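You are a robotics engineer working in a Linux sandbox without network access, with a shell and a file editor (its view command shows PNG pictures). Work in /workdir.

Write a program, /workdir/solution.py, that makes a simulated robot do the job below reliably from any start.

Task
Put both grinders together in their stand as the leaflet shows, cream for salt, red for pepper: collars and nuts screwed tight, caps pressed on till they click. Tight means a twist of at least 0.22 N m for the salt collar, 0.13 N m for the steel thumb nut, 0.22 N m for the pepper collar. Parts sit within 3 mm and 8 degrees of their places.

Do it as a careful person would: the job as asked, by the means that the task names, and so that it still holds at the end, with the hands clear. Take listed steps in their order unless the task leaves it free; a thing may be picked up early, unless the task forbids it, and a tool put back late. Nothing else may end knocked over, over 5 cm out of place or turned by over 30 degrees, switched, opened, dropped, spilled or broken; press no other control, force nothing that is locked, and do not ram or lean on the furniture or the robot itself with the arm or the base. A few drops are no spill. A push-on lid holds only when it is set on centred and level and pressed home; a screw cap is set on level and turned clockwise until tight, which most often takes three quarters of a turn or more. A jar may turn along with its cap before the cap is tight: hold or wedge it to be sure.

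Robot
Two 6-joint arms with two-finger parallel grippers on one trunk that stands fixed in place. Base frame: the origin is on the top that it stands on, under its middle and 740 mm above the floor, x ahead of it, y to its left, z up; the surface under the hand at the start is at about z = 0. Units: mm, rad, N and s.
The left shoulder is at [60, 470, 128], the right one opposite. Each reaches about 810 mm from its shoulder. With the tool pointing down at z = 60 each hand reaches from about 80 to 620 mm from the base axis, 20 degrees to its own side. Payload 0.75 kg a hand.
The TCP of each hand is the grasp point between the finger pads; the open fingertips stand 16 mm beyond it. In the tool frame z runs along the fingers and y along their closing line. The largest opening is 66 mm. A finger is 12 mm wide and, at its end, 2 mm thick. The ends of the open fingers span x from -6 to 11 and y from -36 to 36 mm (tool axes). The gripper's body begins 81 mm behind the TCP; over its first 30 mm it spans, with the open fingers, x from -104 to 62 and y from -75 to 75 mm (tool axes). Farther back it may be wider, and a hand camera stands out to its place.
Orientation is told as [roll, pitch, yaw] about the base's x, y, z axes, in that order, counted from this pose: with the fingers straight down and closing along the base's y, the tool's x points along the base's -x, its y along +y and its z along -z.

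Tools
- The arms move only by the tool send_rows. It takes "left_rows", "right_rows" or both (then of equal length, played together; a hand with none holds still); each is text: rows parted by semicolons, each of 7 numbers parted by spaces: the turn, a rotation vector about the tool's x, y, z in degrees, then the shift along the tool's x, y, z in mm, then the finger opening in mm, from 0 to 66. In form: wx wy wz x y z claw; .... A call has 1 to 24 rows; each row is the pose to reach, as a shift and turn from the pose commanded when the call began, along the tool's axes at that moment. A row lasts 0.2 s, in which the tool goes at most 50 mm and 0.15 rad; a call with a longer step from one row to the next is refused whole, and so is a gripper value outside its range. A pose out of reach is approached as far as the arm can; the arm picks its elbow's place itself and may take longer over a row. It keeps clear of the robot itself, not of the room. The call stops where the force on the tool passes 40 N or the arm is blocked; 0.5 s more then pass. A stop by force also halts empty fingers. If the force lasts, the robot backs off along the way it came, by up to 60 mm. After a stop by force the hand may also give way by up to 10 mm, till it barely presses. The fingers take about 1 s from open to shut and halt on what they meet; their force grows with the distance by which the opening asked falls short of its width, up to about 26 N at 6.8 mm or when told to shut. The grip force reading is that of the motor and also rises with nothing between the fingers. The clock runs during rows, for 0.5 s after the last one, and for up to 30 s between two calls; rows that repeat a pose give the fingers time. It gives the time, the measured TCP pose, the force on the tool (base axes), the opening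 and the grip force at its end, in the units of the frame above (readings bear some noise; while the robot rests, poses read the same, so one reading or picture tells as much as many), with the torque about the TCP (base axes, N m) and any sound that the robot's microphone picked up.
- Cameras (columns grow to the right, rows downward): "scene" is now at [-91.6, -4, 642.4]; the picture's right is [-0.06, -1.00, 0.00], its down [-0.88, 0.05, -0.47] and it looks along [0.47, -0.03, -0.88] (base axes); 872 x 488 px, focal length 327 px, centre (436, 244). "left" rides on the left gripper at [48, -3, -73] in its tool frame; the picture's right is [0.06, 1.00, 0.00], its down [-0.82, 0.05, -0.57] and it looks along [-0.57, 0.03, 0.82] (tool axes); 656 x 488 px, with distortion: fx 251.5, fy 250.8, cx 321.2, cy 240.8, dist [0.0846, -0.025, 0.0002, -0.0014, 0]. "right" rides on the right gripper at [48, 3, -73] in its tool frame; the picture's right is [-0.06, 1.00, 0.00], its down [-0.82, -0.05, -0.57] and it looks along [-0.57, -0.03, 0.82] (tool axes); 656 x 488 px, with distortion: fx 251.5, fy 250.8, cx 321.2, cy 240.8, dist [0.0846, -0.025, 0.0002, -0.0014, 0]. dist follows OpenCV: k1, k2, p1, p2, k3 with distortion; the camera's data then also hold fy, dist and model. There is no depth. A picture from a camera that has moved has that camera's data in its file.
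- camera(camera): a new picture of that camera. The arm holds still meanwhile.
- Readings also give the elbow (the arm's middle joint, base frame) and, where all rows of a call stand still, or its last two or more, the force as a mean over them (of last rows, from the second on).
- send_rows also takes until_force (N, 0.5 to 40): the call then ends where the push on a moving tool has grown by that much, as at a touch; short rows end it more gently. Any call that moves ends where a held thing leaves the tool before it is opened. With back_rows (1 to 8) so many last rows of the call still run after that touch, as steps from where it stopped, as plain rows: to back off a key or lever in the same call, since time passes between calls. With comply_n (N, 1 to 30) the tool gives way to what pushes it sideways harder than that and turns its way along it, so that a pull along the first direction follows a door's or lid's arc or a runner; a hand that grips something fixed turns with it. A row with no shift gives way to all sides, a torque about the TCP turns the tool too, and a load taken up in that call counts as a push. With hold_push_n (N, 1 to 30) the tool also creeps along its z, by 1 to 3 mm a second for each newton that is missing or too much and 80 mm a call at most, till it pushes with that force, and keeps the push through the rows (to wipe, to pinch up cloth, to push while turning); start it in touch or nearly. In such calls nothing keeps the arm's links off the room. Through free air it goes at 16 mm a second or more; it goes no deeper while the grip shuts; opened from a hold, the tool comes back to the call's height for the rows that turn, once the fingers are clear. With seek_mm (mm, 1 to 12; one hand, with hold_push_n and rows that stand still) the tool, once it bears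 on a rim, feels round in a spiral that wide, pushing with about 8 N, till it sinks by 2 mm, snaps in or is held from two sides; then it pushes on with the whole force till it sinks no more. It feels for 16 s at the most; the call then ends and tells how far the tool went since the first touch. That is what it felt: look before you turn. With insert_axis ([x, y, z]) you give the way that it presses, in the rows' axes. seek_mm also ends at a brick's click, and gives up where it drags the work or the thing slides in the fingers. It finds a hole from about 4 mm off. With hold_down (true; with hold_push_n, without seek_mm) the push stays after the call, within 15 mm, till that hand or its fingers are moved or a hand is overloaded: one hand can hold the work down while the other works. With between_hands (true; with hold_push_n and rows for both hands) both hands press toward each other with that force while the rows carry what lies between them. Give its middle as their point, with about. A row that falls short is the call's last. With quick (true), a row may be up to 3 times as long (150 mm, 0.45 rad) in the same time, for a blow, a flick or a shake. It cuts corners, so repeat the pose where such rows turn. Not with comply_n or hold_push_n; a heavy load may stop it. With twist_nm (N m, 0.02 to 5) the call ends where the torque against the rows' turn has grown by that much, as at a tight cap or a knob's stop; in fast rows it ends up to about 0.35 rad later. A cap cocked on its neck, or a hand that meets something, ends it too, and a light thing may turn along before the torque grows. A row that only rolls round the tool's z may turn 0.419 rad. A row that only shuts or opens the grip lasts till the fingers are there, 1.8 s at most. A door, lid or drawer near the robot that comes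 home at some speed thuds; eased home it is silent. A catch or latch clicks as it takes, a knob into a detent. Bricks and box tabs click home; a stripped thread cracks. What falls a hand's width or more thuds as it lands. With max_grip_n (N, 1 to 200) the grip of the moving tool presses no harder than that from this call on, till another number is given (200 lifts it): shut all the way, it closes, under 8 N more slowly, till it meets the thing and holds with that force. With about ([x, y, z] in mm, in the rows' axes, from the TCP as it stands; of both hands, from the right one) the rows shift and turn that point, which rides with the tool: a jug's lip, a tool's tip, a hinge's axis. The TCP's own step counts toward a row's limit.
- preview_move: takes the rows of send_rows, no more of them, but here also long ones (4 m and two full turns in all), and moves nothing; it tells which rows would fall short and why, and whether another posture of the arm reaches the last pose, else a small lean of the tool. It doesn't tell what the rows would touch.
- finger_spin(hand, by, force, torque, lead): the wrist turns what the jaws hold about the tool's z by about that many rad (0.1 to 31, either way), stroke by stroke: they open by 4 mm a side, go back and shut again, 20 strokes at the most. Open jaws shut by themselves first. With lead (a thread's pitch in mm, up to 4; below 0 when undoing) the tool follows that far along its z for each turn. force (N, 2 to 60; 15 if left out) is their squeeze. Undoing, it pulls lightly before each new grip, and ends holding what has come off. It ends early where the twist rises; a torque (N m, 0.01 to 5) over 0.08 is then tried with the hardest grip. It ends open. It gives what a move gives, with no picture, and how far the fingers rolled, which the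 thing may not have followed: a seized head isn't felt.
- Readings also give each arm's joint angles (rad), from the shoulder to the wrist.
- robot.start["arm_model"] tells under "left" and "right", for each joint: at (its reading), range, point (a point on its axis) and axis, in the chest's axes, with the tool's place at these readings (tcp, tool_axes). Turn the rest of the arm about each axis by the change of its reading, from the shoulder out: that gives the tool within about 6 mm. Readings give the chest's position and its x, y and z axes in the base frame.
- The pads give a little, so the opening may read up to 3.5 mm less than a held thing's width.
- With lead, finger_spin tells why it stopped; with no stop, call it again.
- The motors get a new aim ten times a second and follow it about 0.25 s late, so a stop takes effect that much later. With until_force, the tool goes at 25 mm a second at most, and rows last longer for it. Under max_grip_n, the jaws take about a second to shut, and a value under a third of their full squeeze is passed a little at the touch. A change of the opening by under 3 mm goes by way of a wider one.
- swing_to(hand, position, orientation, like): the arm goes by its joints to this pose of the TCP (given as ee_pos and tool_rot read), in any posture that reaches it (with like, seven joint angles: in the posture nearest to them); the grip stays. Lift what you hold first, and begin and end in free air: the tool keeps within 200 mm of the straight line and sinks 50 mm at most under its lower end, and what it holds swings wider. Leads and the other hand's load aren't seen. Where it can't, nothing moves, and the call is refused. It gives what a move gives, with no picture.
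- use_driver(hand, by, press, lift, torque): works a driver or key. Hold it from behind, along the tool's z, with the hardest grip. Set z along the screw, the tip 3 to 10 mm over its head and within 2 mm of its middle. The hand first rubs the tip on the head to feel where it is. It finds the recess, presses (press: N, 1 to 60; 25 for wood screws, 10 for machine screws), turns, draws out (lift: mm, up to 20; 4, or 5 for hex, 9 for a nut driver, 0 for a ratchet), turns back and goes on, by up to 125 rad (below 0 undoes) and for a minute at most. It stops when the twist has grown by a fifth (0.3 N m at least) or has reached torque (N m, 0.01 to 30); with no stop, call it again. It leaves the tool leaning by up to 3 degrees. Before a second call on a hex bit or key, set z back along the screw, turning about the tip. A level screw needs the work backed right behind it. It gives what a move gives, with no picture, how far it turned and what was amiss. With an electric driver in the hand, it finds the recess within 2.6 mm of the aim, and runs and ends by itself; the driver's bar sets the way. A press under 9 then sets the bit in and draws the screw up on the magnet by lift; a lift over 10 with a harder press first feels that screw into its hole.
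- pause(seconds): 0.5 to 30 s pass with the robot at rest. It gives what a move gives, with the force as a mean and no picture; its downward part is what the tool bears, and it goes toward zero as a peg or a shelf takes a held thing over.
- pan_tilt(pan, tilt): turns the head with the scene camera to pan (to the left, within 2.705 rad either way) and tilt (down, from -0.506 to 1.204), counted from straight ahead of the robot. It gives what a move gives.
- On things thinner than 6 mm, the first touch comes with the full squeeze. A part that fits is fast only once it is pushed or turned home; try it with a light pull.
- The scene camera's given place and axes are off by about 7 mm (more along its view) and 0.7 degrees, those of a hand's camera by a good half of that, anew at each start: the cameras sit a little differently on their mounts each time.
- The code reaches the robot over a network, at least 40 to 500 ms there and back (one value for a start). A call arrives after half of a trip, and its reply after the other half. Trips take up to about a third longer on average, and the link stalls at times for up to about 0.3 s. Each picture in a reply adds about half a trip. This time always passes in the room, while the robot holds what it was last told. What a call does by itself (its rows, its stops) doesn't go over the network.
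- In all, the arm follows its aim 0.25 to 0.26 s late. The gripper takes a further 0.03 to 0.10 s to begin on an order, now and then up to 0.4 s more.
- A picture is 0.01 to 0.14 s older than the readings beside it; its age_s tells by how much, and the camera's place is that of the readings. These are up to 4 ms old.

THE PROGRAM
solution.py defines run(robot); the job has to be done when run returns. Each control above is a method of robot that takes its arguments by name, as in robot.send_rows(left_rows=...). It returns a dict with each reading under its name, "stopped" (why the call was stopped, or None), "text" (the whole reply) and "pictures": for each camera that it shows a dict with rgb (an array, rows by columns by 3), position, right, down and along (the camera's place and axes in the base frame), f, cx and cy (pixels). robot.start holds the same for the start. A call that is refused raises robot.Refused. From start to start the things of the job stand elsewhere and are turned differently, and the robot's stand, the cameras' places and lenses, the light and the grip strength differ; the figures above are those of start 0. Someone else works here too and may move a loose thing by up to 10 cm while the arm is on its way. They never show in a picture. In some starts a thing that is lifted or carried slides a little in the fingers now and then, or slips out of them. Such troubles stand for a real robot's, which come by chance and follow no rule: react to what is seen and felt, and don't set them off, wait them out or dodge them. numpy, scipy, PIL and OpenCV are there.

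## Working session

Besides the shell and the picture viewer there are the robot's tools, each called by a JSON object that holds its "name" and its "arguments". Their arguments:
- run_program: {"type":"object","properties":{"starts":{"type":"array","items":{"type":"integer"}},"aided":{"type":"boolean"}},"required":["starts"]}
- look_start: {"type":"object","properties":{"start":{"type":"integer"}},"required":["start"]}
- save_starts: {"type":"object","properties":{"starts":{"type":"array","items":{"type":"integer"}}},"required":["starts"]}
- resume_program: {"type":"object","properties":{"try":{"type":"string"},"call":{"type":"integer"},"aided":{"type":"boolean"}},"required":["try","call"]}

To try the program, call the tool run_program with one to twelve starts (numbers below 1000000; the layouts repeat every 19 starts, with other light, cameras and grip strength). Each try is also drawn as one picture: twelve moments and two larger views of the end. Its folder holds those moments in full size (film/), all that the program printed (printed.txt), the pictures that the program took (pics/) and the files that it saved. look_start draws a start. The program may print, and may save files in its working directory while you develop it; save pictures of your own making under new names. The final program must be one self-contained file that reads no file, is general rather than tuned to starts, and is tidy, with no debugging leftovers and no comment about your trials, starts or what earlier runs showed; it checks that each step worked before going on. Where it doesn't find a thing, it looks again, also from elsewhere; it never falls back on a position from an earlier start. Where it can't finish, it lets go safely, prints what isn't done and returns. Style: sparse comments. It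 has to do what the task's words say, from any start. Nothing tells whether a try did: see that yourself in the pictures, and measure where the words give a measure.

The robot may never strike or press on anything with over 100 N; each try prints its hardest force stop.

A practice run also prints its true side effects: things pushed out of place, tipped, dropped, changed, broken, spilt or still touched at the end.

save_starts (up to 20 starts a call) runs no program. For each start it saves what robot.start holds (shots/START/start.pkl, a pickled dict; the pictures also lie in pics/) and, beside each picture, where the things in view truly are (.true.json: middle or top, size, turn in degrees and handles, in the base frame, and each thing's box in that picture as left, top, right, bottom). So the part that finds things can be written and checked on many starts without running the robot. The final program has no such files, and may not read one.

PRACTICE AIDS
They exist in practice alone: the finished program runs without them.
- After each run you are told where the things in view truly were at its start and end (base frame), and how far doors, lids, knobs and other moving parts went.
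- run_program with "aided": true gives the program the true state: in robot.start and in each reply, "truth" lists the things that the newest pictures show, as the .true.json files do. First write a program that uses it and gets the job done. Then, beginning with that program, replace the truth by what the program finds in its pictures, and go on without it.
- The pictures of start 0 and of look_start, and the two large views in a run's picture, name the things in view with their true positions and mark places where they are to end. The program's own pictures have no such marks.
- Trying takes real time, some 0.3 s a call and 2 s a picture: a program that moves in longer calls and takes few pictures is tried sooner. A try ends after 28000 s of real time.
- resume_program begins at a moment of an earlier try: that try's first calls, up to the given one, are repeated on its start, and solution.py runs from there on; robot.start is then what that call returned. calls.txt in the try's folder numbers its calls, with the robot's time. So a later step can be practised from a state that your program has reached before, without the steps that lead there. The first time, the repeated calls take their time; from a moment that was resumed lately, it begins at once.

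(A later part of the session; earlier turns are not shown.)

{"name": "run_program", "arguments": {"starts": [76,77,211,212,213,215,217,218,220,221,223,224]}}

```text
start 76: the program ran to its end; ended at 1292 s after 991 calls; force stops 0; side effects: none; picture: runs/029_start76/film.png
truly, at the start (base frame, mm): grinder stand middle [167.0, -5.0, 15.0], turned -93.0 degrees; rock salt jar middle [243.0, 328.0, 43.0], turned -88.0 degrees; jar seal middle [148.0, 325.0, 13.0], turned -88.0 degrees; ring burr middle [137.0, 167.0, 11.0], turned -88.0 degrees; cone burr middle [98.0, 206.0, 11.0], turned -88.0 degrees; salt twist head middle [247.0, 172.0, 21.0], turned -88.0 degrees; nylon washer middle [60.0, 245.0, 13.0], turned -88.0 degrees; peppercorn jar middle [247.0, -348.0, 43.0], turned -91.0 degrees; jar seal middle [152.0, -347.0, 13.0], turned -91.0 degrees; ring burr middle [140.0, -189.0, 11.0], turned -91.0 degrees; cone burr middle [101.0, -228.0, 11.0], turned -91.0 degrees; pepper twist head middle [249.0, -193.0, 21.0], turned -91.0 degrees; nylon washer middle [63.0, -268.0, 13.0], turned -91.0 degrees; salt collar middle [245.0, 250.0, 34.0], turned -88.0 degrees; steel thumb nut middle [58.0, 323.0, 10.0], turned -88.0 degrees; salt dust cap middle [160.0, 247.0, 15.0], turned -88.0 degrees
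truly, at the end (base frame, mm): grinder stand middle [168.0, -7.0, 15.0], turned -93.0 degrees; rock salt jar middle [180.0, 44.0, 51.0], turned 176.0 degrees; salt twist head middle [179.0, 43.0, 112.0], turned -171.0 degrees; peppercorn jar middle [174.0, -59.0, 51.0], turned -120.0 degrees; jar seal middle [175.0, -59.0, 76.0], turned 150.0 degrees; pepper twist head middle [175.0, -59.0, 112.0], turned -95.0 degrees; nylon washer middle [174.0, -59.0, 128.0], turned -90.0 degrees; salt collar middle [180.0, 44.0, 108.0], turned -62.0 degrees; salt dust cap middle [179.0, 43.0, 137.0], turned -89.0 degrees; pepper collar middle [174.0, -59.0, 108.0], turned 39.0 degrees; steel thumb nut middle [174.0, -59.0, 135.0], turned -108.0 degrees; pepper dust cap middle [175.0, -59.0, 137.0], turned -91.0 degrees; salt parts tray middle [155.0, 248.0, 6.0], turned -89.0 degrees; pepper parts tray middle [158.0, -269.0, 6.0], turned -91.0 degrees; grinder leaflet middle [488.0, -115.0, 133.0], turned -75.0 degrees; blue napkin middle [465.0, 555.0, 22.0], its own corners [[454.0, 601.0, 1.0], [363.0, 583.0, 27.0], [410.0, 517.0, 1.0], [544.0, 565.0, 31.0]], 25% lying open
salt []
pepper []

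start 77: the program ran to its end; ended at 1414 s after 1029 calls; force stops 0; side effects: none; picture: runs/029_start77/film.png
truly, at the start (base frame, mm): grinder stand middle [204.0, -29.0, 15.0], turned -79.0 degrees; rock salt jar middle [250.0, 318.0, 43.0], turned -90.0 degrees; jar seal middle [155.0, 318.0, 13.0], turned -90.0 degrees; burr spring middle [65.0, 160.0, 9.0], turned -90.0 degrees; ring burr middle [140.0, 160.0, 11.0], turned -90.0 degrees; cone burr middle [102.0, 200.0, 11.0], turned -90.0 degrees; salt twist head middle [250.0, 162.0, 21.0], turned -90.0 degrees; nylon washer middle [65.0, 240.0, 13.0], turned -90.0 degrees; peppercorn jar middle [250.0, -358.0, 43.0], turned -90.0 degrees; jar seal middle [155.0, -358.0, 13.0], turned -90.0 degrees; burr spring middle [65.0, -200.0, 9.0], turned -90.0 degrees; ring burr middle [140.0, -200.0, 11.0], turned -90.0 degrees; cone burr middle [102.0, -240.0, 11.0], turned -90.0 degrees; pepper twist head middle [250.0, -202.0, 21.0], turned -90.0 degrees; nylon washer middle [65.0, -280.0, 13.0], turned -90.0 degrees; salt collar middle [250.0, 240.0, 34.0], turned -90.0 degrees
truly, at the end (base frame, mm): grinder stand middle [205.0, -32.0, 15.0], turned -80.0 degrees; rock salt jar middle [204.0, 20.0, 51.0], turned 72.0 degrees; salt twist head middle [204.0, 19.0, 112.0], turned 78.0 degrees; peppercorn jar middle [222.0, -82.0, 51.0], turned 62.0 degrees; jar seal middle [222.0, -81.0, 76.0], turned 16.0 degrees; pepper twist head middle [223.0, -83.0, 112.0], turned -136.0 degrees; nylon washer middle [223.0, -82.0, 128.0], turned -151.0 degrees; salt collar middle [204.0, 20.0, 108.0], turned -107.0 degrees; salt dust cap middle [204.0, 19.0, 137.0], turned -90.0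 degrees; pepper collar middle [222.0, -82.0, 108.0], turned -140.0 degrees; steel thumb nut middle [222.0, -82.0, 135.0], turned -162.0 degrees; pepper dust cap middle [223.0, -83.0, 137.0], turned -90.0 degrees; salt parts tray middle [160.0, 240.0, 6.0], turned -90.0 degrees; pepper parts tray middle [160.0, -280.0, 6.0], turned -90.0 degrees; grinder leaflet middle [492.0, -31.0, 133.0], turned -97.0 degrees; blue napkin middle [465.0, 555.0, 22.0], its own corners [[455.0, 601.0, 1.0], [364.0, 583.0, 27.0], [410.0, 517.0, 1.0], [545.0, 565.0, 31.0]], 25% lying open
salt []
pepper []

start 211: the program ran to its end; ended at 1370 s after 1023 calls; force stops 0; side effects: none; picture: runs/029_start211/film.png
truly, at the start (base frame, mm): grinder stand middle [195.0, -18.0, 15.0], turned -106.0 degrees; rock salt jar middle [250.0, 318.0, 43.0], turned -90.0 degrees; jar seal middle [155.0, 318.0, 13.0], turned -90.0 degrees; burr spring middle [65.0, 160.0, 9.0], turned -90.0 degrees; ring burr middle [140.0, 160.0, 11.0], turned -90.0 degrees; cone burr middle [102.0, 200.0, 11.0], turned -90.0 degrees; salt twist head middle [250.0, 162.0, 21.0], turned -90.0 degrees; nylon washer middle [65.0, 240.0, 13.0], turned -90.0 degrees; peppercorn jar middle [250.0, -353.0, 43.0], turned -90.0 degrees; jar seal middle [155.0, -353.0, 13.0], turned -90.0 degrees; burr spring middle [65.0, -194.0, 9.0], turned -90.0 degrees; ring burr middle [140.0, -195.0, 11.0], turned -90.0 degrees; cone burr middle [102.0, -235.0, 11.0], turned -90.0 degrees; pepper twist head middle [250.0, -197.0, 21.0], turned -90.0 degrees; nylon washer middle [65.0, -274.0, 13.0], turned -90.0 degrees; salt collar middle [250.0, 240.0, 34.0], turned -90.0 degrees
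truly, at the end (base frame, mm): grinder stand middle [196.0, -16.0, 15.0], turned -107.0 degrees; rock salt jar middle [219.0, 31.0, 51.0], turned 146.0 degrees; salt twist head middle [218.0, 32.0, 112.0], turned -136.0 degrees; peppercorn jar middle [190.0, -62.0, 55.0], turned -106.0 degrees; jar seal middle [192.0, -58.0, 80.0], turned -153.0 degrees; pepper twist head middle [193.0, -51.0, 115.0], turned -20.0 degrees; nylon washer middle [194.0, -48.0, 130.0], turned -22.0 degrees; salt collar middle [219.0, 31.0, 108.0], turned -24.0 degrees; steel thumb nut middle [219.0, 31.0, 135.0], turned -78.0 degrees; salt dust cap middle [165.0, 241.0, 15.0], turned -90.0 degrees; pepper collar middle [193.0, -52.0, 111.0], turned -27.0 degrees; steel thumb nut middle [250.0, -197.0, 10.0], turned -90.0 degrees; pepper dust cap middle [165.0, -275.0, 15.0], turned -90.0 degrees; salt parts tray middle [160.0, 241.0, 6.0], turned -90.0 degrees; pepper parts tray middle [160.0, -275.0, 6.0], turned -90.0 degrees; grinder leaflet middle [522.0, -73.0, 133.0], turned -109.0 degrees
Stopped: the stand cannot be found
salt ['cap']
pepper ['nut', 'cap']

start 212: the program ran to its end; ended at 1543 s after 1057 calls; force stops 0; side effects: none; picture: runs/029_start212/film.png
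truly, at the start (base frame, mm): grinder stand middle [174.0, -14.0, 15.0], turned -78.0 degrees; rock salt jar middle [247.0, 322.0, 43.0], turned -88.0 degrees; jar seal middle [152.0, 318.0, 13.0], turned -88.0 degrees; burr spring middle [68.0, 157.0, 9.0], turned -88.0 degrees; ring burr middle [143.0, 160.0, 11.0], turned -88.0 degrees; cone burr middle [103.0, 199.0, 11.0], turned -88.0 degrees; salt twist head middle [252.0, 166.0, 21.0], turned -88.0 degrees; nylon washer middle [65.0, 237.0, 13.0], turned -88.0 degrees; peppercorn jar middle [235.0, -353.0, 43.0], turned -90.0 degrees; jar seal middle [140.0, -354.0, 13.0], turned -90.0 degrees; burr spring middle [49.0, -197.0, 9.0], turned -90.0 degrees; ring burr middle [124.0, -196.0, 11.0], turned -90.0 degrees; cone burr middle [86.0, -237.0, 11.0], turned -90.0 degrees; pepper twist head middle [234.0, -197.0, 21.0], turned -90.0 degrees; nylon washer middle [49.0, -277.0, 13.0], turned -90.0 degrees; salt collar middle [250.0, 244.0, 34.0], turned -88.0 degrees
truly, at the end (base frame, mm): grinder stand middle [173.0, -14.0, 15.0], turned -78.0 degrees; rock salt jar middle [170.0, 37.0, 51.0], turned 75.0 degrees; salt twist head middle [171.0, 38.0, 112.0], turned 128.0 degrees; peppercorn jar middle [191.0, -63.0, 51.0], turned -160.0 degrees; jar seal middle [191.0, -64.0, 76.0], turned -143.0 degrees; pepper twist head middle [191.0, -63.0, 112.0], turned 51.0 degrees; nylon washer middle [191.0, -63.0, 128.0], turned 58.0 degrees; salt collar middle [170.0, 37.0, 108.0], turned -93.0 degrees; salt dust cap middle [171.0, 38.0, 137.0], turned -87.0 degrees; pepper collar middle [191.0, -63.0, 108.0], turned -79.0 degrees; steel thumb nut middle [191.0, -63.0, 135.0], turned 41.0 degrees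; pepper dust cap middle [191.0, -63.0, 137.0], turned -90.0 degrees; salt parts tray middle [165.0, 243.0, 6.0], turned -89.0 degrees; pepper parts tray middle [145.0, -276.0, 6.0], turned -89.0 degrees; grinder leaflet middle [507.0, -101.0, 133.0], turned -108.0 degrees; blue napkin middle [465.0, 555.0, 22.0], its own corners [[455.0, 601.0, 1.0], [364.0, 583.0, 27.0], [410.0, 517.0, 1.0], [545.0, 565.0, 31.0]], 25% lying open
salt []
pepper []

start 213: the program ran to its end; ended at 1480 s after 978 calls; force stops 0; side effects: none; picture: runs/029_start213/film.png
truly, at the start (base frame, mm): grinder stand middle [187.0, -7.0, 15.0], turned -96.0 degrees; rock salt jar middle [250.0, 318.0, 43.0], turned -90.0 degrees; jar seal middle [155.0, 318.0, 13.0], turned -90.0 degrees; burr spring middle [65.0, 160.0, 9.0], turned -90.0 degrees; ring burr middle [140.0, 160.0, 11.0], turned -90.0 degrees; cone burr middle [102.0, 200.0, 11.0], turned -90.0 degrees; salt twist head middle [250.0, 162.0, 21.0], turned -90.0 degrees; nylon washer middle [65.0, 240.0, 13.0], turned -90.0 degrees; peppercorn jar middle [236.0, -348.0, 43.0], turned -92.0 degrees; jar seal middle [141.0, -346.0, 13.0], turned -92.0 degrees; burr spring middle [56.0, -185.0, 9.0], turned -92.0 degrees; ring burr middle [131.0, -187.0, 11.0], turned -92.0 degrees; cone burr middle [92.0, -226.0, 11.0], turned -92.0 degrees; pepper twist head middle [241.0, -193.0, 21.0], turned -92.0 degrees; nylon washer middle [53.0, -265.0, 13.0], turned -92.0 degrees; salt collar middle [250.0, 240.0, 34.0], turned -90.0 degrees
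truly, at the end (base frame, mm): grinder stand middle [189.0, -11.0, 15.0], turned -97.0 degrees; rock salt jar middle [203.0, 39.0, 51.0], turned -109.0 degrees; salt twist head middle [203.0, 39.0, 112.0], turned -99.0 degrees; peppercorn jar middle [191.0, -64.0, 51.0], turned -56.0 degrees; jar seal middle [190.0, -63.0, 76.0], turned -101.0 degrees; pepper twist head middle [191.0, -63.0, 112.0], turned 144.0 degrees; nylon washer middle [191.0, -64.0, 128.0], turned 144.0 degrees; salt collar middle [203.0, 39.0, 108.0], turned 79.0 degrees; salt dust cap middle [203.0, 39.0, 137.0], turned -90.0 degrees; pepper collar middle [191.0, -64.0, 108.0], turned 102.0 degrees; steel thumb nut middle [191.0, -64.0, 135.0], turned 129.0 degrees; pepper dust cap middle [191.0, -63.0, 137.0], turned -92.0 degrees; salt parts tray middle [160.0, 241.0, 6.0], turned -90.0 degrees; pepper parts tray middle [149.0, -268.0, 6.0], turned -92.0 degrees; grinder leaflet middle [536.0, -37.0, 133.0], turned -76.0 degrees; blue napkin middle [465.0, 555.0, 22.0], its own corners [[454.0, 601.0, 1.0], [363.0, 583.0, 27.0], [410.0, 517.0, 1.0], [544.0, 565.0, 31.0]], 25% lying open
salt []
pepper []

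start 215: the program ran to its end; ended at 1334 s after 978 calls; force stops 0; side effects: none; picture: runs/029_start215/film.png
truly, at the start (base frame, mm): grinder stand middle [136.0, -21.0, 15.0], turned -85.0 degrees; rock salt jar middle [244.0, 304.0, 43.0], turned -93.0 degrees; jar seal middle [149.0, 309.0, 13.0], turned -93.0 degrees; burr spring middle [51.0, 155.0, 9.0], turned -93.0 degrees; ring burr middle [126.0, 152.0, 11.0], turned -93.0 degrees; cone burr middle [90.0, 194.0, 11.0], turned -93.0 degrees; salt twist head middle [236.0, 149.0, 21.0], turned -93.0 degrees; nylon washer middle [55.0, 235.0, 13.0], turned -93.0 degrees; peppercorn jar middle [230.0, -350.0, 43.0], turned -88.0 degrees; jar seal middle [135.0, -353.0, 13.0], turned -88.0 degrees; burr spring middle [40.0, -197.0, 9.0], turned -88.0 degrees; ring burr middle [115.0, -195.0, 11.0], turned -88.0 degrees; cone burr middle [78.0, -236.0, 11.0], turned -88.0 degrees; pepper twist head middle [225.0, -194.0, 21.0], turned -88.0 degrees; nylon washer middle [43.0, -277.0, 13.0], turned -88.0 degrees; salt collar middle [240.0, 226.0, 34.0], turned -93.0 degrees
truly, at the end (base frame, mm): grinder stand middle [136.0, -25.0, 15.0], turned -86.0 degrees; rock salt jar middle [140.0, 27.0, 51.0], turned -128.0 degrees; salt twist head middle [141.0, 27.0, 112.0], turned -92.0 degrees; peppercorn jar middle [147.0, -76.0, 51.0], turned 94.0 degrees; jar seal middle [147.0, -76.0, 76.0], turned 35.0 degrees; pepper twist head middle [148.0, -76.0, 112.0], turned 141.0 degrees; nylon washer middle [148.0, -76.0, 128.0], turned 141.0 degrees; salt collar middle [140.0, 27.0, 108.0], turned 60.0 degrees; salt dust cap middle [141.0, 27.0, 137.0], turned -95.0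 degrees; pepper collar middle [147.0, -76.0, 108.0], turned -107.0 degrees; steel thumb nut middle [147.0, -76.0, 135.0], turned 125.0 degrees; pepper dust cap middle [148.0, -76.0, 137.0], turned -90.0 degrees; salt parts tray middle [150.0, 231.0, 6.0], turned -93.0 degrees; pepper parts tray middle [138.0, -275.0, 6.0], turned -88.0 degrees; grinder leaflet middle [538.0, -84.0, 133.0], turned -97.0 degrees; blue napkin middle [465.0, 555.0, 22.0], its own corners [[454.0, 601.0, 1.0], [363.0, 583.0, 27.0], [410.0, 517.0, 1.0], [544.0, 565.0, 31.0]], 25% lying open
salt []
pepper []

start 217: the program ran to its end; ended at 602 s after 427 calls; force stops 0; side effects: none; picture: runs/029_start217/film.png
truly, at the start (base frame, mm): grinder stand middle [180.0, -20.0, 15.0], turned -90.0 degrees; rock salt jar middle [254.0, 305.0, 43.0], turned -95.0 degrees; jar seal middle [159.0, 312.0, 13.0], turned -95.0 degrees; ring burr middle [131.0, 156.0, 11.0], turned -95.0 degrees; cone burr middle [97.0, 199.0, 11.0], turned -95.0 degrees; salt twist head middle [241.0, 149.0, 21.0], turned -95.0 degrees; nylon washer middle [63.0, 242.0, 13.0], turned -95.0 degrees; peppercorn jar middle [235.0, -351.0, 43.0], turned -90.0 degrees; jar seal middle [140.0, -351.0, 13.0], turned -90.0 degrees; ring burr middle [125.0, -193.0, 11.0], turned -90.0 degrees; cone burr middle [87.0, -233.0, 11.0], turned -90.0 degrees; pepper twist head middle [235.0, -195.0, 21.0], turned -90.0 degrees; nylon washer middle [50.0, -273.0, 13.0], turned -90.0 degrees; salt collar middle [247.0, 227.0, 34.0], turned -95.0 degrees; steel thumb nut middle [69.0, 319.0, 10.0], turned -95.0 degrees; salt dust cap middle [163.0, 234.0, 15.0], turned -95.0 degrees
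truly, at the end (base frame, mm): grinder stand middle [180.0, -20.0, 15.0], turned -90.0 degrees; rock salt jar middle [189.0, 31.0, 51.0], turned -109.0 degrees; jar seal middle [189.0, 30.0, 76.0], turned -93.0 degrees; ring burr middle [131.0, 156.0, 11.0], turned -95.0 degrees; cone burr middle [97.0, 199.0, 11.0], turned -95.0 degrees; salt twist head middle [241.0, 149.0, 21.0], turned -95.0 degrees; nylon washer middle [63.0, 242.0, 13.0], turned -95.0 degrees; peppercorn jar middle [188.0, -73.0, 51.0], turned -90.0 degrees; jar seal middle [184.0, -93.0, 76.0], turned -175.0 degrees; ring burr middle [125.0, -193.0, 11.0], turned -90.0 degrees; cone burr middle [87.0, -233.0, 11.0], turned -90.0 degrees; pepper twist head middle [235.0, -195.0, 21.0], turned -90.0 degrees; nylon washer middle [50.0, -273.0, 13.0], turned -90.0 degrees; salt collar middle [247.0, 227.0, 34.0], turned -95.0 degrees; steel thumb nut middle [69.0, 319.0, 10.0], turned -95.0 degrees; salt dust cap middle [163.0, 234.0, 15.0], turned -95.0 degrees
Stopped: the seal cannot be found within reach
salt ['collar', 'spring', 'ring', 'cone', 'head', 'washer', 'nut', 'cap']
pepper ['seal', 'collar', 'spring', 'ring', 'cone', 'head', 'washer', 'nut', 'cap']

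start 218: the program ran to its end; ended at 1115 s after 961 calls; force stops 0; side effects: none; picture: runs/029_start218/film.png
truly, at the start (base frame, mm): grinder stand middle [200.0, -3.0, 15.0], turned -91.0 degrees; rock salt jar middle [250.0, 318.0, 43.0], turned -90.0 degrees; jar seal middle [155.0, 318.0, 13.0], turned -90.0 degrees; ring burr middle [140.0, 160.0, 11.0], turned -90.0 degrees; cone burr middle [102.0, 200.0, 11.0], turned -90.0 degrees; salt twist head middle [250.0, 162.0, 21.0], turned -90.0 degrees; nylon washer middle [65.0, 240.0, 13.0], turned -90.0 degrees; peppercorn jar middle [250.0, -358.0, 43.0], turned -90.0 degrees; jar seal middle [155.0, -358.0, 13.0], turned -90.0 degrees; ring burr middle [140.0, -200.0, 11.0], turned -90.0 degrees; cone burr middle [102.0, -240.0, 11.0], turned -90.0 degrees; pepper twist head middle [250.0, -202.0, 21.0], turned -90.0 degrees; nylon washer middle [65.0, -280.0, 13.0], turned -90.0 degrees; salt collar middle [250.0, 240.0, 34.0], turned -90.0 degrees; steel thumb nut middle [65.0, 318.0, 10.0], turned -90.0 degrees; salt dust cap middle [165.0, 240.0, 15.0], turned -90.0 degrees
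truly, at the end (base frame, mm): grinder stand middle [201.0, -3.0, 15.0], turned -92.0 degrees; rock salt jar middle [211.0, 48.0, 51.0], turned -159.0 degrees; salt twist head middle [211.0, 48.0, 112.0], turned -174.0 degrees; peppercorn jar middle [206.0, -55.0, 51.0], turned -176.0 degrees; jar seal middle [207.0, -56.0, 76.0], turned 138.0 degrees; pepper twist head middle [206.0, -55.0, 112.0], turned -25.0 degrees; nylon washer middle [206.0, -55.0, 128.0], turned -23.0 degrees; salt collar middle [211.0, 48.0, 108.0], turned 29.0 degrees; salt dust cap middle [211.0, 48.0, 137.0], turned -90.0 degrees; pepper collar middle [206.0, -55.0, 108.0], turned -10.0 degrees; steel thumb nut middle [206.0, -55.0, 135.0], turned -105.0 degrees; pepper dust cap middle [207.0, -55.0, 137.0], turned -90.0 degrees; salt parts tray middle [160.0, 240.0, 6.0], turned -90.0 degrees; pepper parts tray middle [160.0, -282.0, 6.0], turned -90.0 degrees; grinder leaflet middle [516.0, -99.0, 133.0], turned -78.0 degrees; blue napkin middle [465.0, 555.0, 22.0], its own corners [[454.0, 601.0, 1.0], [363.0, 583.0, 27.0], [410.0, 517.0, 1.0], [544.0, 565.0, 31.0]], 25% lying open
salt []
pepper []

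start 220: the program ran to its end; ended at 1595 s after 1007 calls; force stops 0; side effects: none; picture: runs/029_start220/film.png
truly, at the start (base frame, mm): grinder stand middle [180.0, -20.0, 15.0], turned -90.0 degrees; rock salt jar middle [242.0, 305.0, 43.0], turned -88.0 degrees; jar seal middle [147.0, 302.0, 13.0], turned -88.0 degrees; ring burr middle [136.0, 144.0, 11.0], turned -88.0 degrees; cone burr middle [97.0, 182.0, 11.0], turned -88.0 degrees; salt twist head middle [246.0, 149.0, 21.0], turned -88.0 degrees; nylon washer middle [59.0, 221.0, 13.0], turned -88.0 degrees; peppercorn jar middle [239.0, -341.0, 43.0], turned -87.0 degrees; jar seal middle [144.0, -347.0, 13.0], turned -87.0 degrees; ring burr middle [120.0, -190.0, 11.0], turned -87.0 degrees; cone burr middle [84.0, -232.0, 11.0], turned -87.0 degrees; pepper twist head middle [230.0, -185.0, 21.0], turned -87.0 degrees; nylon washer middle [50.0, -274.0, 13.0], turned -87.0 degrees; salt collar middle [244.0, 227.0, 34.0], turned -88.0 degrees; steel thumb nut middle [57.0, 299.0, 10.0], turned -88.0 degrees; salt dust cap middle [159.0, 224.0, 15.0], turned -88.0 degrees
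truly, at the end (base frame, mm): grinder stand middle [179.0, -27.0, 15.0], turned -92.0 degrees; rock salt jar middle [188.0, 25.0, 51.0], turned 177.0 degrees; salt twist head middle [188.0, 25.0, 112.0], turned 101.0 degrees; peppercorn jar middle [185.0, -79.0, 51.0], turned -90.0 degrees; jar seal middle [184.0, -78.0, 76.0], turned 178.0 degrees; pepper twist head middle [186.0, -78.0, 112.0], turned -86.0 degrees; nylon washer middle [185.0, -78.0, 128.0], turned -97.0 degrees; salt collar middle [188.0, 25.0, 108.0], turned 4.0 degrees; salt dust cap middle [188.0, 25.0, 137.0], turned -89.0 degrees; pepper collar middle [185.0, -79.0, 108.0], turned 68.0 degrees; steel thumb nut middle [185.0, -79.0, 135.0], turned -126.0 degrees; pepper dust cap middle [186.0, -78.0, 137.0], turned -87.0 degrees; salt parts tray middle [154.0, 224.0, 6.0], turned -88.0 degrees; pepper parts tray middle [145.0, -269.0, 6.0], turned -87.0 degrees; grinder leaflet middle [484.0, -71.0, 133.0], turned -97.0 degrees; blue napkin middle [465.0, 555.0, 22.0], its own corners [[455.0, 601.0, 1.0], [364.0, 583.0, 27.0], [410.0, 517.0, 1.0], [545.0, 565.0, 31.0]], 25% lying open
salt []
pepper []

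start 221: the program ran to its end; ended at 1252 s after 985 calls; force stops 0; side effects: none; picture: runs/029_start221/film.png
truly, at the start (base frame, mm): grinder stand middle [154.0, -23.0, 15.0], turned -72.0 degrees; rock salt jar middle [244.0, 311.0, 43.0], turned -93.0 degrees; jar seal middle [149.0, 317.0, 13.0], turned -93.0 degrees; ring burr middle [125.0, 160.0, 11.0], turned -93.0 degrees; cone burr middle [90.0, 202.0, 11.0], turned -93.0 degrees; salt twist head middle [235.0, 155.0, 21.0], turned -93.0 degrees; nylon washer middle [55.0, 244.0, 13.0], turned -93.0 degrees; peppercorn jar middle [250.0, -358.0, 43.0], turned -90.0 degrees; jar seal middle [155.0, -358.0, 13.0], turned -90.0 degrees; ring burr middle [140.0, -200.0, 11.0], turned -90.0 degrees; cone burr middle [102.0, -240.0, 11.0], turned -90.0 degrees; pepper twist head middle [250.0, -202.0, 21.0], turned -90.0 degrees; nylon washer middle [65.0, -280.0, 13.0], turned -90.0 degrees; salt collar middle [240.0, 233.0, 34.0], turned -93.0 degrees; steel thumb nut middle [59.0, 322.0, 10.0], turned -93.0 degrees; salt dust cap middle [155.0, 238.0, 15.0], turned -93.0 degrees
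truly, at the end (base frame, mm): grinder stand middle [155.0, -27.0, 15.0], turned -73.0 degrees; rock salt jar middle [147.0, 24.0, 51.0], turned -137.0 degrees; salt twist head middle [147.0, 25.0, 112.0], turned -100.0 degrees; peppercorn jar middle [178.0, -74.0, 51.0], turned -160.0 degrees; jar seal middle [177.0, -74.0, 76.0], turned 153.0 degrees; pepper twist head middle [178.0, -74.0, 112.0], turned 31.0 degrees; nylon washer middle [178.0, -74.0, 128.0], turned 35.0 degrees; salt collar middle [147.0, 24.0, 108.0], turned 51.0 degrees; salt dust cap middle [147.0, 25.0, 137.0], turned -92.0 degrees; pepper collar middle [178.0, -74.0, 108.0], turned 14.0 degrees; steel thumb nut middle [178.0, -74.0, 135.0], turned 17.0 degrees; pepper dust cap middle [178.0, -74.0, 137.0], turned -89.0 degrees; salt parts tray middle [150.0, 239.0, 6.0], turned -93.0 degrees; pepper parts tray middle [160.0, -280.0, 6.0], turned -90.0 degrees; grinder leaflet middle [458.0, -100.0, 133.0], turned -95.0 degrees; blue napkin middle [465.0, 555.0, 22.0], its own corners [[455.0, 601.0, 1.0], [364.0, 583.0, 27.0], [410.0, 517.0, 1.0], [545.0, 565.0, 31.0]], 25% lying open
salt []
pepper []

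start 223: the program ran to its end; ended at 1252 s after 974 calls; force stops 0; side effects: none; picture: runs/029_start223/film.png
truly, at the start (base frame, mm): grinder stand middle [203.0, -26.0, 15.0], turned -83.0 degrees; rock salt jar middle [253.0, 316.0, 43.0], turned -93.0 degrees; jar seal middle [158.0, 321.0, 13.0], turned -93.0 degrees; burr spring middle [60.0, 168.0, 9.0], turned -93.0 degrees; ring burr middle [134.0, 164.0, 11.0], turned -93.0 degrees; cone burr middle [99.0, 206.0, 11.0], turned -93.0 degrees; salt twist head middle [244.0, 160.0, 21.0], turned -93.0 degrees; nylon washer middle [64.0, 248.0, 13.0], turned -93.0 degrees; peppercorn jar middle [250.0, -358.0, 43.0], turned -90.0 degrees; jar seal middle [155.0, -358.0, 13.0], turned -90.0 degrees; burr spring middle [65.0, -200.0, 9.0], turned -90.0 degrees; ring burr middle [140.0, -200.0, 11.0], turned -90.0 degrees; cone burr middle [102.0, -240.0, 11.0], turned -90.0 degrees; pepper twist head middle [250.0, -202.0, 21.0], turned -90.0 degrees; nylon washer middle [65.0, -280.0, 13.0], turned -90.0 degrees; salt collar middle [249.0, 238.0, 34.0], turned -93.0 degrees
truly, at the end (base frame, mm): grinder stand middle [205.0, -29.0, 15.0], turned -84.0 degrees; rock salt jar middle [208.0, 23.0, 51.0], turned 50.0 degrees; salt twist head middle [208.0, 23.0, 112.0], turned 85.0 degrees; peppercorn jar middle [219.0, -80.0, 51.0], turned -150.0 degrees; jar seal middle [220.0, -81.0, 76.0], turned 165.0 degrees; pepper twist head middle [218.0, -80.0, 112.0], turned -106.0 degrees; nylon washer middle [218.0, -80.0, 128.0], turned -106.0 degrees; salt collar middle [208.0, 23.0, 108.0], turned -120.0 degrees; salt dust cap middle [208.0, 23.0, 137.0], turned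 -93.0 degrees; pepper collar middle [219.0, -80.0, 108.0], turned 8.0 degrees; steel thumb nut middle [219.0, -80.0, 135.0], turned -115.0 degrees; pepper dust cap middle [218.0, -80.0, 137.0], turned -83.0 degrees; salt parts tray middle [161.0, 244.0, 6.0], turned -94.0 degrees; pepper parts tray middle [160.0, -280.0, 6.0], turned -90.0 degrees; grinder leaflet middle [508.0, -72.0, 133.0], turned -79.0 degrees; blue napkin middle [465.0, 555.0, 22.0], its own corners [[454.0, 601.0, 1.0], [363.0, 583.0, 27.0], [410.0, 517.0, 1.0], [544.0, 565.0, 31.0]], 25% lying open
salt []
pepper []

start 224: the program ran to its end; ended at 1321 s after 1035 calls; force stops 0; side effects: none; picture: runs/029_start224/film.png
truly, at the start (base frame, mm): grinder stand middle [235.0, -10.0, 15.0], turned -80.0 degrees; rock salt jar middle [244.0, 320.0, 43.0], turned -90.0 degrees; jar seal middle [149.0, 319.0, 13.0], turned -90.0 degrees; burr spring middle [60.0, 161.0, 9.0], turned -90.0 degrees; ring burr middle [135.0, 161.0, 11.0], turned -90.0 degrees; cone burr middle [97.0, 201.0, 11.0], turned -90.0 degrees; salt twist head middle [245.0, 164.0, 21.0], turned -90.0 degrees; nylon washer middle [60.0, 241.0, 13.0], turned -90.0 degrees; peppercorn jar middle [250.0, -358.0, 43.0], turned -90.0 degrees; jar seal middle [155.0, -358.0, 13.0], turned -90.0 degrees; burr spring middle [65.0, -200.0, 9.0], turned -90.0 degrees; ring burr middle [140.0, -200.0, 11.0], turned -90.0 degrees; cone burr middle [102.0, -240.0, 11.0], turned -90.0 degrees; pepper twist head middle [250.0, -202.0, 21.0], turned -90.0 degrees; nylon washer middle [65.0, -280.0, 13.0], turned -90.0 degrees; salt collar middle [245.0, 242.0, 34.0], turned -90.0 degrees
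truly, at the end (base frame, mm): grinder stand middle [237.0, -11.0, 15.0], turned -80.0 degrees; rock salt jar middle [235.0, 41.0, 51.0], turned -36.0 degrees; salt twist head middle [235.0, 42.0, 112.0], turned -152.0 degrees; peppercorn jar middle [253.0, -60.0, 51.0], turned -174.0 degrees; jar seal middle [254.0, -60.0, 76.0], turned 141.0 degrees; pepper twist head middle [254.0, -60.0, 112.0], turned -89.0 degrees; nylon washer middle [253.0, -60.0, 128.0], turned -90.0 degrees; salt collar middle [235.0, 41.0, 108.0], turned 151.0 degrees; salt dust cap middle [235.0, 42.0, 137.0], turned -90.0 degrees; pepper collar middle [253.0, -60.0, 108.0], turned 1.0 degrees; steel thumb nut middle [253.0, -60.0, 135.0], turned -97.0 degrees; pepper dust cap middle [254.0, -60.0, 137.0], turned -89.0 degrees; salt parts tray middle [155.0, 243.0, 6.0], turned -90.0 degrees; pepper parts tray middle [156.0, -284.0, 6.0], turned -88.0 degrees; grinder leaflet middle [465.0, -77.0, 133.0], turned -96.0 degrees; blue napkin middle [465.0, 555.0, 22.0], its own corners [[454.0, 601.0, 1.0], [363.0, 583.0, 27.0], [410.0, 517.0, 1.0], [544.0, 565.0, 31.0]], 25% lying open
salt []
pepper []
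```

```bash
cd /workdir; grep -H -E "MISHAP|ADRIFT|SOUND.*(thud|crack)" runs/029_*/notes.txt | cut -c10-170; echo; grep -v -E "preview|  go|  bear" runs/029_start211/notes.txt | awk '/pick pepper nut/{f=1} f' | head -90 | cut -c1-210
```

```text
start211/notes.txt:1047 MISHAP the stand cannot be found
start211/notes.txt:1091 MISHAP the stand cannot be found
start211/notes.txt:1135 MISHAP the stand cannot be found
start211/notes.txt:1179 MISHAP the stand cannot be found
start211/notes.txt:1222 MISHAP the stand cannot be found
start211/notes.txt:1266 MISHAP the stand cannot be found
start211/notes.txt:1310 MISHAP the stand cannot be found
start211/notes.txt:1353 MISHAP the stand cannot be found
start212/notes.txt:210 MISHAP the seal slipped out of the fingers
start213/notes.txt:1046 ADRIFT [ -1.4 -23.1   7.4   1.9  -0.9   1.8] time: 1045.7 | left_ee_pos: [199.5, 45.4, 88.3] | left_tool_rot: [-0.084, -1.47, -1.171] | l
start217/notes.txt:201 MISHAP the jar slipped out of the fingers
start217/notes.txt:336 MISHAP the seal slipped out of the fingers
start217/notes.txt:388 MISHAP the seal cannot be found within reach
start217/notes.txt:421 MISHAP the seal cannot be found within reach
start217/notes.txt:456 MISHAP the seal cannot be found within reach
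start217/notes.txt:489 MISHAP the seal cannot be found within reach
start217/notes.txt:524 MISHAP the seal cannot be found within reach
start217/notes.txt:558 MISHAP the seal cannot be found within reach
start217/notes.txt:594 MISHAP the seal cannot be found within reach
start218/notes.txt:1036 ADRIFT [ -0.3   7.1 -25.2   2.9  14.1  -5.5] time: 1035.6 | left_ee_pos: [209.2, -53.2, 152.4] | left_tool_rot: [-0.03, -0.084, -1.025] |
start220/notes.txt:556 ADRIFT [ -4.6   1.4 -20.6   0.9  15.0  -5.1] time: 556.4 | left_ee_pos: [185.4, 22.1, 173.8] | left_tool_rot: [-0.026, -0.005, -0.028] | l
start220/notes.txt:1477 ADRIFT [20.4  0.0  0.0 13.1  6.3 -1.7] time: 1476.6 | left_ee_pos: [190.8, 234.0, 146.7] | left_tool_rot: [-0.017, -0.005, -0.03] | left_
start220/notes.txt:1493 ADRIFT [  3.1 -12.5  21.7   1.5 -17.2  -3.4] time: 1492.7 | left_ee_pos: [177.2, -82.3, 151.5] | left_tool_rot: [-0.061, -0.224, -1.08] |
start223/notes.txt:188 ADRIFT [-0.8 -8.6 20.6 -0.1 -4.9 -6.4] time: 187.9 | left_ee_pos: [189.6, 240.8, 151.9] | left_tool_rot: [-0.002, -0.004, -0.077] | left_f
start224/notes.txt:962 ADRIFT [  0.9 -24.2  21.6   4.8  -5.1   2.6] time: 961.9 | left_ee_pos: [226.5, 45.1, 88.6] | left_tool_rot: [0.649, -1.449, -1.861] | lef

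997 pick pepper nut [  70.3 -352.1    4.0] [ 0.0  0.4 -0.1] 0.78 yaw 1.36 lean 0.55
1001 gripped 19.20 miss [-0.6  0.1 -0.3] seen [-0.7 -0.6 -0.4] in hand [ 0.4  0.0 20.7] 0.67
1010    foot [-0.9  0.3  1.5] for 2 F 0.50
1011    foot [-0.4  0.3  0.8] for -1 F 6.50
1011 set down [ 256.1 -197.2    4.8] [ 256.4 -197.5    4.0] yaw 1.37 0
1018 pick pepper nut [ 256.1 -197.2    4.0] [0.7 0.0 0.2] 0.80 yaw -0.00 lean 0.00
1022 gripped 19.20 miss [-0.2  1.0  0.5] seen [-0.1  1.0  0.3] in hand [-1.2 -0.1 18.4] 0.67
1026 inspect far 19.20 in hand [-1.3 -0.1 18.4] ax[ 0.2 -0.1] 0.63 target [ 3.8 13.5 -0.1] 0.25
1034 find stand [] was [array([223.5,  25.8,  95.0]), array([192.7, -72.9,  95.0])]
1043 find stand [] was [array([223.5,  25.8,  95.0]), array([192.7, -72.9,  95.0])]
1047 MISHAP the stand cannot be found
1056    foot [ 0.7 -1.6  2.2] for 2 F 1.00
1057    foot [ 0.3 -0.7  0.3] for -1 F 9.20
1057 set down [ 256.7 -198.3    4.3] [ 256.4 -197.5    4.0] yaw -0.00 0
1062 pick pepper nut [ 256.7 -198.3    4.0] [0.6 0.6 0.1] 0.78 yaw -0.00 lean 0.00
1066 gripped 19.20 miss [0.5 0.3 0.3] seen [-0.6 -0.4  0.3] in hand [-0.5 -0.1 17.9] 0.66
1070 inspect far 19.20 in hand [-0.5 -0.1 17.9] ax[ 0.1 -0.0] 0.61 target [-8.3  8.0 -0.1] 0.28
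1078 find stand [] was [array([223.5,  25.8,  95.0]), array([192.7, -72.9,  95.0])]
1086 find stand [] was [array([223.5,  25.8,  95.0]), array([192.7, -72.9,  95.0])]
1091 MISHAP the stand cannot be found
1100    foot [ 0.3 -0.4  2.2] for 2 F 1.20
1101    foot [ 0.0 -0.6  0.5] for -1 F 7.80
1101 set down [ 256.5 -198.1    4.5] [ 256.4 -197.5    4.0] yaw 0.00 0
1106 pick pepper nut [ 256.5 -198.1    4.0] [-0.1 -0.0  0.0] 0.78 yaw -0.00 lean 0.00
1110 gripped 19.20 miss [-0.0  0.3  0.0] seen [ 0.3 -0.8  0.4] in hand [-0.6 -0.1 17.4] 0.67
1114 inspect far 19.20 in hand [-0.7 -0.0 17.4] ax[-0.1 -0.2] 0.62 target [-8.8  7.9 -0.0] 0.30
1122 find stand [] was [array([223.5,  25.8,  95.0]), array([192.7, -72.9,  95.0])]
1130 find stand [] was [array([223.5,  25.8,  95.0]), array([192.7, -72.9,  95.0])]
1135 MISHAP the stand cannot be found
1144    foot [0.9 0.0 1.8] for 2 F 1.20
1145    foot [0.5 0.2 0.3] for -1 F 10.60
1145 set down [ 256.9 -197.4    4.3] [ 256.4 -197.5    4.0] yaw 0.00 0
1150 pick pepper nut [ 256.9 -197.4    4.0] [0.2 0.4 0.1] 0.78 yaw -0.00 lean 0.00
1155 gripped 19.20 miss [-0.2  0.3 -0.5] seen [ 0.2 -0.4  0.4] in hand [-1.4 -0.0 17.2] 0.63
1158 inspect far 19.20 in hand [-1.6 -0.0 17.2] ax[-0.1  0.0] 0.59 target [-8.2  7.6 -0.0] 0.28
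1167 find stand [] was [array([223.5,  25.8,  95.0]), array([192.7, -72.9,  95.0])]
1174 find stand [] was [array([223.5,  25.8,  95.0]), array([192.7, -72.9,  95.0])]
1179 MISHAP the stand cannot be found
1188    foot [ 0.6 -0.2  2.7] for 2 F 1.50
1189    foot [ 0.5 -0.0  0.3] for -1 F 7.00
1189 set down [ 256.9 -197.6    4.3] [ 256.4 -197.5    4.0] yaw 0.00 0
1194 pick pepper nut [ 256.9 -197.6    4.0] [ 0.2 -0.1  0.1] 0.77 yaw -0.00 lean 0.00
1198 gripped 19.20 miss [-0.5 -0.6  0.2] seen [-0.6 -1.5  0.4] in hand [-1.3 -0.1 17.0] 0.63
1202 inspect far 19.20 in hand [-1.4  0.0 17.0] ax[ 0.1 -0.4] 0.62 target [-8.9  8.3 -0.0] 0.29
1210 find stand [] was [array([223.5,  25.8,  95.0]), array([192.7, -72.9,  95.0])]
1218 find stand [] was [array([223.5,  25.8,  95.0]), array([192.7, -72.9,  95.0])]
1222 MISHAP the stand cannot be found
1231    foot [0.4 0.3 1.5] for 2 F 1.00
1232    foot [ 0.2 -0.2  0.3] for -1 F 5.20
1232 set down [ 256.7 -197.8    4.3] [ 256.4 -197.5    4.0] yaw -0.00 0
1238 pick pepper nut [ 256.7 -197.8    4.0] [-0.2 -0.1  0.1] 0.80 yaw -0.00 lean 0.00
1241 gripped 19.20 miss [ 0.1 -0.7 -0.4] seen [-0.0 -1.4  0.4] in hand [-0.9 -0.1 16.7] 0.64
1245 inspect far 19.20 in hand [-1.1  0.1 16.7] ax[0.1 0.0] 0.57 target [-10.0   9.1  -0.1] 0.31
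1253 find stand [] was [array([223.5,  25.8,  95.0]), array([192.7, -72.9,  95.0])]
1261 find stand [] was [array([223.5,  25.8,  95.0]), array([192.7, -72.9,  95.0])]
1266 MISHAP the stand cannot be found
1275    foot [ 0.4 -0.3  1.7] for 2 F 1.00
1276    foot [-0.1 -0.0  0.5] for -1 F 8.50
1276 set down [ 256.3 -197.6    4.5] [ 256.4 -197.5    4.0] yaw -0.00 0
1281 pick pepper nut [ 256.3 -197.6    4.0] [ 0.0 -0.5  0.1] 0.78 yaw -0.00 lean 0.00
1285 gripped 19.20 miss [-0.5 -0.2  0.4] seen [ 0.2 -0.4  0.4] in hand [-1.6 -0.1 18.2] 0.63
1289 inspect far 19.20 in hand [-1.6 -0.1 18.2] ax[0.2 0.1] 0.59 target [-9.7  9.1 -0.1] 0.27
1297 find stand [] was [array([223.5,  25.8,  95.0]), array([192.7, -72.9,  95.0])]
1305 find stand [] was [array([223.5,  25.8,  95.0]), array([192.7, -72.9,  95.0])]
1310 MISHAP the stand cannot be found
1318    foot [ 0.2 -0.6  1.1] for 2 F 0.80
1319    foot [-0.2 -0.5  0.3] for -1 F 5.00
1319 set down [ 256.3 -198.1    4.3] [ 256.4 -197.5    4.0] yaw 0.01 0
1325 pick pepper nut [ 256.3 -198.1    4.0] [0.1 0.0 0.1] 0.77 yaw -0.00 lean 0.00
1329 gripped 19.20 miss [-0.1 -0.2  0.5] seen [-0.2 -0.2  0.4] in hand [-1.1 -0.1 18.4] 0.67
1332 inspect far 19.20 in hand [-1.2 -0.1 18.4] ax[0.2 0.1] 0.61 target [ 2.5 13.8 -0.1] 0.31
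1340 find stand [] was [array([223.5,  25.8,  95.0]), array([192.7, -72.9,  95.0])]
1348 find stand [] was [array([223.5,  25.8,  95.0]), array([192.7, -72.9,  95.0])]
1353 MISHAP the stand cannot be found
1363    foot [ 0.9 -0.0  2.2] for 2 F 0.80
1364    foot [ 0.4 -0.1  0.1] for -1 F 8.80
1364 set down [ 256.8 -197.6    4.1] [ 256.4 -197.5    4.0] yaw 0.00 0
```

```bash
cd /workdir; grep -v -E "preview|  go|  bear" runs/029_start217/notes.txt | awk '/pick pepper seal/{f=1} f' | head -90 | cut -c1-230
```

```text
325 pick pepper seal [ 144.0 -349.3   11.0] [-0.4 -0.1  0.3] 0.89 yaw 1.05 lean 0.00
330 gripped 46.40 miss [ 0.0 -0.2  0.8] seen [-0.5  0.4  0.3] in hand [ 2.5 -0.0 17.6] 0.78
334 inspect far 46.40 in hand [ 2.4  0.0 17.7] ax[ 0.7 -0.2] 0.78 target [-0.1 -0.7  0.2] 0.51
336 MISHAP the seal slipped out of the fingers
340 measure pepper seal [-0.1  0.0 59.6] ax[-1.3  0.9] 0.39 group 0.40 [ 0.0  0.0 -4.8] seat 62
342 measure pepper seal [-0.0  0.2 59.3] ax[-0.9 -0.6] 0.39 group 0.42 [ 0.0  0.0 -5.6] seat 62
346 measure pepper seal [-0.0 -0.0 59.2] ax[-0.0  1.3] 0.44 group 0.42 [ 0.0  0.0 -4.0] seat 62
355 find stand [array([189.5,  32.2,  74.8]), array([187.9, -71.3,  14.6])] was [array([189.3,  32.6,  74.0]), array([189.6, -70.9,  12.0])]
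369 confirmed [('collar', 0.75), ('ring', 0.74), ('head', 0.74), ('cap', 0.77), ('spring', -1.0), ('cone', 0.6), ('washer', -0.89), ('nut', -1.0)]
369 find seal [(-0.59, array([  77.8, -121.9,   13.1])), (-0.6, array([ 106.8, -121.7,   11.9])), (-0.61, array([ 300.6, -192.9,   20.8])), (-0.65, array([ 301.3, -151.3,   30.0]))]
388 confirmed [('collar', 0.69), ('ring', 0.76), ('head', 0.65), ('cap', 0.63), ('spring', 0.64), ('cone', 0.77), ('washer', 0.62), ('nut', 0.68)]
388 find seal [(-0.2, array([144.2, -98.6,   3.3])), (-0.38, array([ 214.5, -118.6,   37.2])), (-0.38, array([137.8, -22.2,  38.2])), (-0.4, array([ 200.5, -407.5,   28.8]))]
388 MISHAP the seal cannot be found within reach
403 confirmed [('collar', 0.68), ('ring', 0.56), ('head', 0.72), ('cap', 0.64), ('spring', -1.0), ('cone', 0.43), ('washer', -0.87), ('nut', -0.82)]
403 find seal [(-0.6, array([ 104.7, -123.2,    2.3])), (-0.6, array([  79.4, -122.2,   10.2])), (-0.61, array([ 298.4, -198.4,   25.1])), (-0.62, array([261.8, -20.9,   1.3]))]
421 confirmed [('collar', 0.7), ('ring', 0.69), ('head', 0.66), ('cap', 0.68), ('spring', 0.67), ('cone', 0.67), ('washer', 0.58), ('nut', 0.65)]
421 find seal [(-0.23, array([141.0, -25.1,  25.2])), (-0.26, array([ 141.6, -104.6,   20.2])), (-0.49, array([ 197.9, -404.7,   37.9])), (-0.5, array([212.3, -25.0,  40.2]))]
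421 MISHAP the seal cannot be found within reach
438 confirmed [('collar', 0.7), ('ring', 0.79), ('head', 0.69), ('cap', 0.8), ('spring', -1.0), ('cone', 0.72), ('washer', -0.67), ('nut', -0.8)]
438 find seal [(-0.59, array([  80.7, -123.4,    5.6])), (-0.63, array([261.6, -21.4,  -0.3])), (-0.65, array([ 294.2, -126.5,   20.7])), (-0.65, array([ 297.1, -193.8,   30.2]))]
456 confirmed [('collar', 0.71), ('ring', 0.74), ('head', 0.68), ('cap', 0.7), ('spring', 0.61), ('cone', 0.77), ('washer', 0.63), ('nut', 0.66)]
456 find seal [(-0.19, array([ 141.1, -101.0,   27.8])), (-0.24, array([140.3, -35.4,  28.9])), (-0.39, array([ 213.6, -118.5,   28.8])), (-0.52, array([210.0, -25.0,  39.6]))]
456 MISHAP the seal cannot be found within reach
471 confirmed [('collar', 0.75), ('ring', 0.76), ('head', 0.76), ('cap', 0.83), ('spring', -1.0), ('cone', 0.65), ('washer', -0.75), ('nut', -1.0)]
471 find seal [(-0.58, array([  77.9, -123.3,    6.0])), (-0.59, array([ 105.4, -122.3,    9.7])), (-0.61, array([ 302.6, -196.7,    9.2])), (-0.64, array([100.1,  53.1,  39.7]))]
489 confirmed [('collar', 0.75), ('ring', 0.72), ('head', 0.74), ('cap', 0.75), ('spring', 0.6), ('cone', 0.72), ('washer', 0.6), ('nut', 0.63)]
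489 find seal [(-0.18, array([140.2, -35.6,  29.6])), (-0.28, array([ 141.7, -105.0,   20.9])), (-0.39, array([ 188.0, -415.0,    3.0])), (-0.42, array([ 212.2, -118.2,   38.4]))]
489 MISHAP the seal cannot be found within reach
505 confirmed [('collar', 0.71), ('ring', 0.77), ('head', 0.73), ('cap', 0.81), ('spring', -1.0), ('cone', 0.68), ('washer', -0.76), ('nut', -1.0)]
505 find seal [(-0.57, array([ 300.3, -194.0,   21.3])), (-0.59, array([  80.0, -125.0,    0.2])), (-0.59, array([ 105.2, -122.6,   10.5])), (-0.65, array([102.7,  10.3,  27.0]))]
524 confirmed [('collar', 0.73), ('ring', 0.77), ('head', 0.72), ('cap', 0.71), ('spring', 0.59), ('cone', 0.8), ('washer', 0.6), ('nut', 0.68)]
524 find seal [(-0.3, array([144.8, -49.2,  10.3])), (-0.31, array([ 141.4, -103.7,   27.6])), (-0.36, array([137.8, -22.3,  37.8])), (-0.44, array([ 198.4, -406.6,   38.5]))]
524 MISHAP the seal cannot be found within reach
539 confirmed [('collar', 0.74), ('ring', 0.78), ('head', 0.74), ('cap', 0.8), ('spring', -1.0), ('cone', 0.65), ('washer', -0.76), ('nut', -1.0)]
539 find seal [(-0.57, array([  81.1, -122.8,    6.3])), (-0.61, array([ 299.1, -190.1,   20.3])), (-0.64, array([ 302.3, -154.2,   28.0])), (-0.71, array([ 259.7, -156.0,   16.2]))]
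558 confirmed [('collar', 0.75), ('ring', 0.72), ('head', 0.75), ('cap', 0.73), ('spring', 0.58), ('cone', 0.68), ('washer', 0.59), ('nut', 0.66)]
558 find seal [(-0.22, array([ 142.2, -104.4,   20.3])), (-0.28, array([138.0, -22.3,  37.9])), (-0.4, array([211.6, -24.0,  38.5])), (-0.43, array([ 187.2, -412.7,   10.7]))]
558 MISHAP the seal cannot be found within reach
575 confirmed [('collar', 0.74), ('ring', 0.76), ('head', 0.73), ('cap', 0.74), ('spring', -1.0), ('cone', 0.64), ('washer', -0.71), ('nut', -0.82)]
575 find seal [(-0.54, array([ 304.7, -199.0,    6.1])), (-0.57, array([  77.3, -122.6,    8.8])), (-0.62, array([ 104.8, -121.8,   11.2])), (-0.68, array([102.9,  18.8,  31.4]))]
594 confirmed [('collar', 0.74), ('ring', 0.68), ('head', 0.71), ('cap', 0.66), ('spring', 0.6), ('cone', 0.65), ('washer', 0.57), ('nut', 0.55)]
594 find seal [(-0.09, array([143.8, -98.8,   3.8])), (-0.27, array([158.8, -24.6,  18.8])), (-0.33, array([140.7, -41.4,  27.8])), (-0.42, array([212.2, -24.2,  39.9]))]
594 MISHAP the seal cannot be found within reach
```

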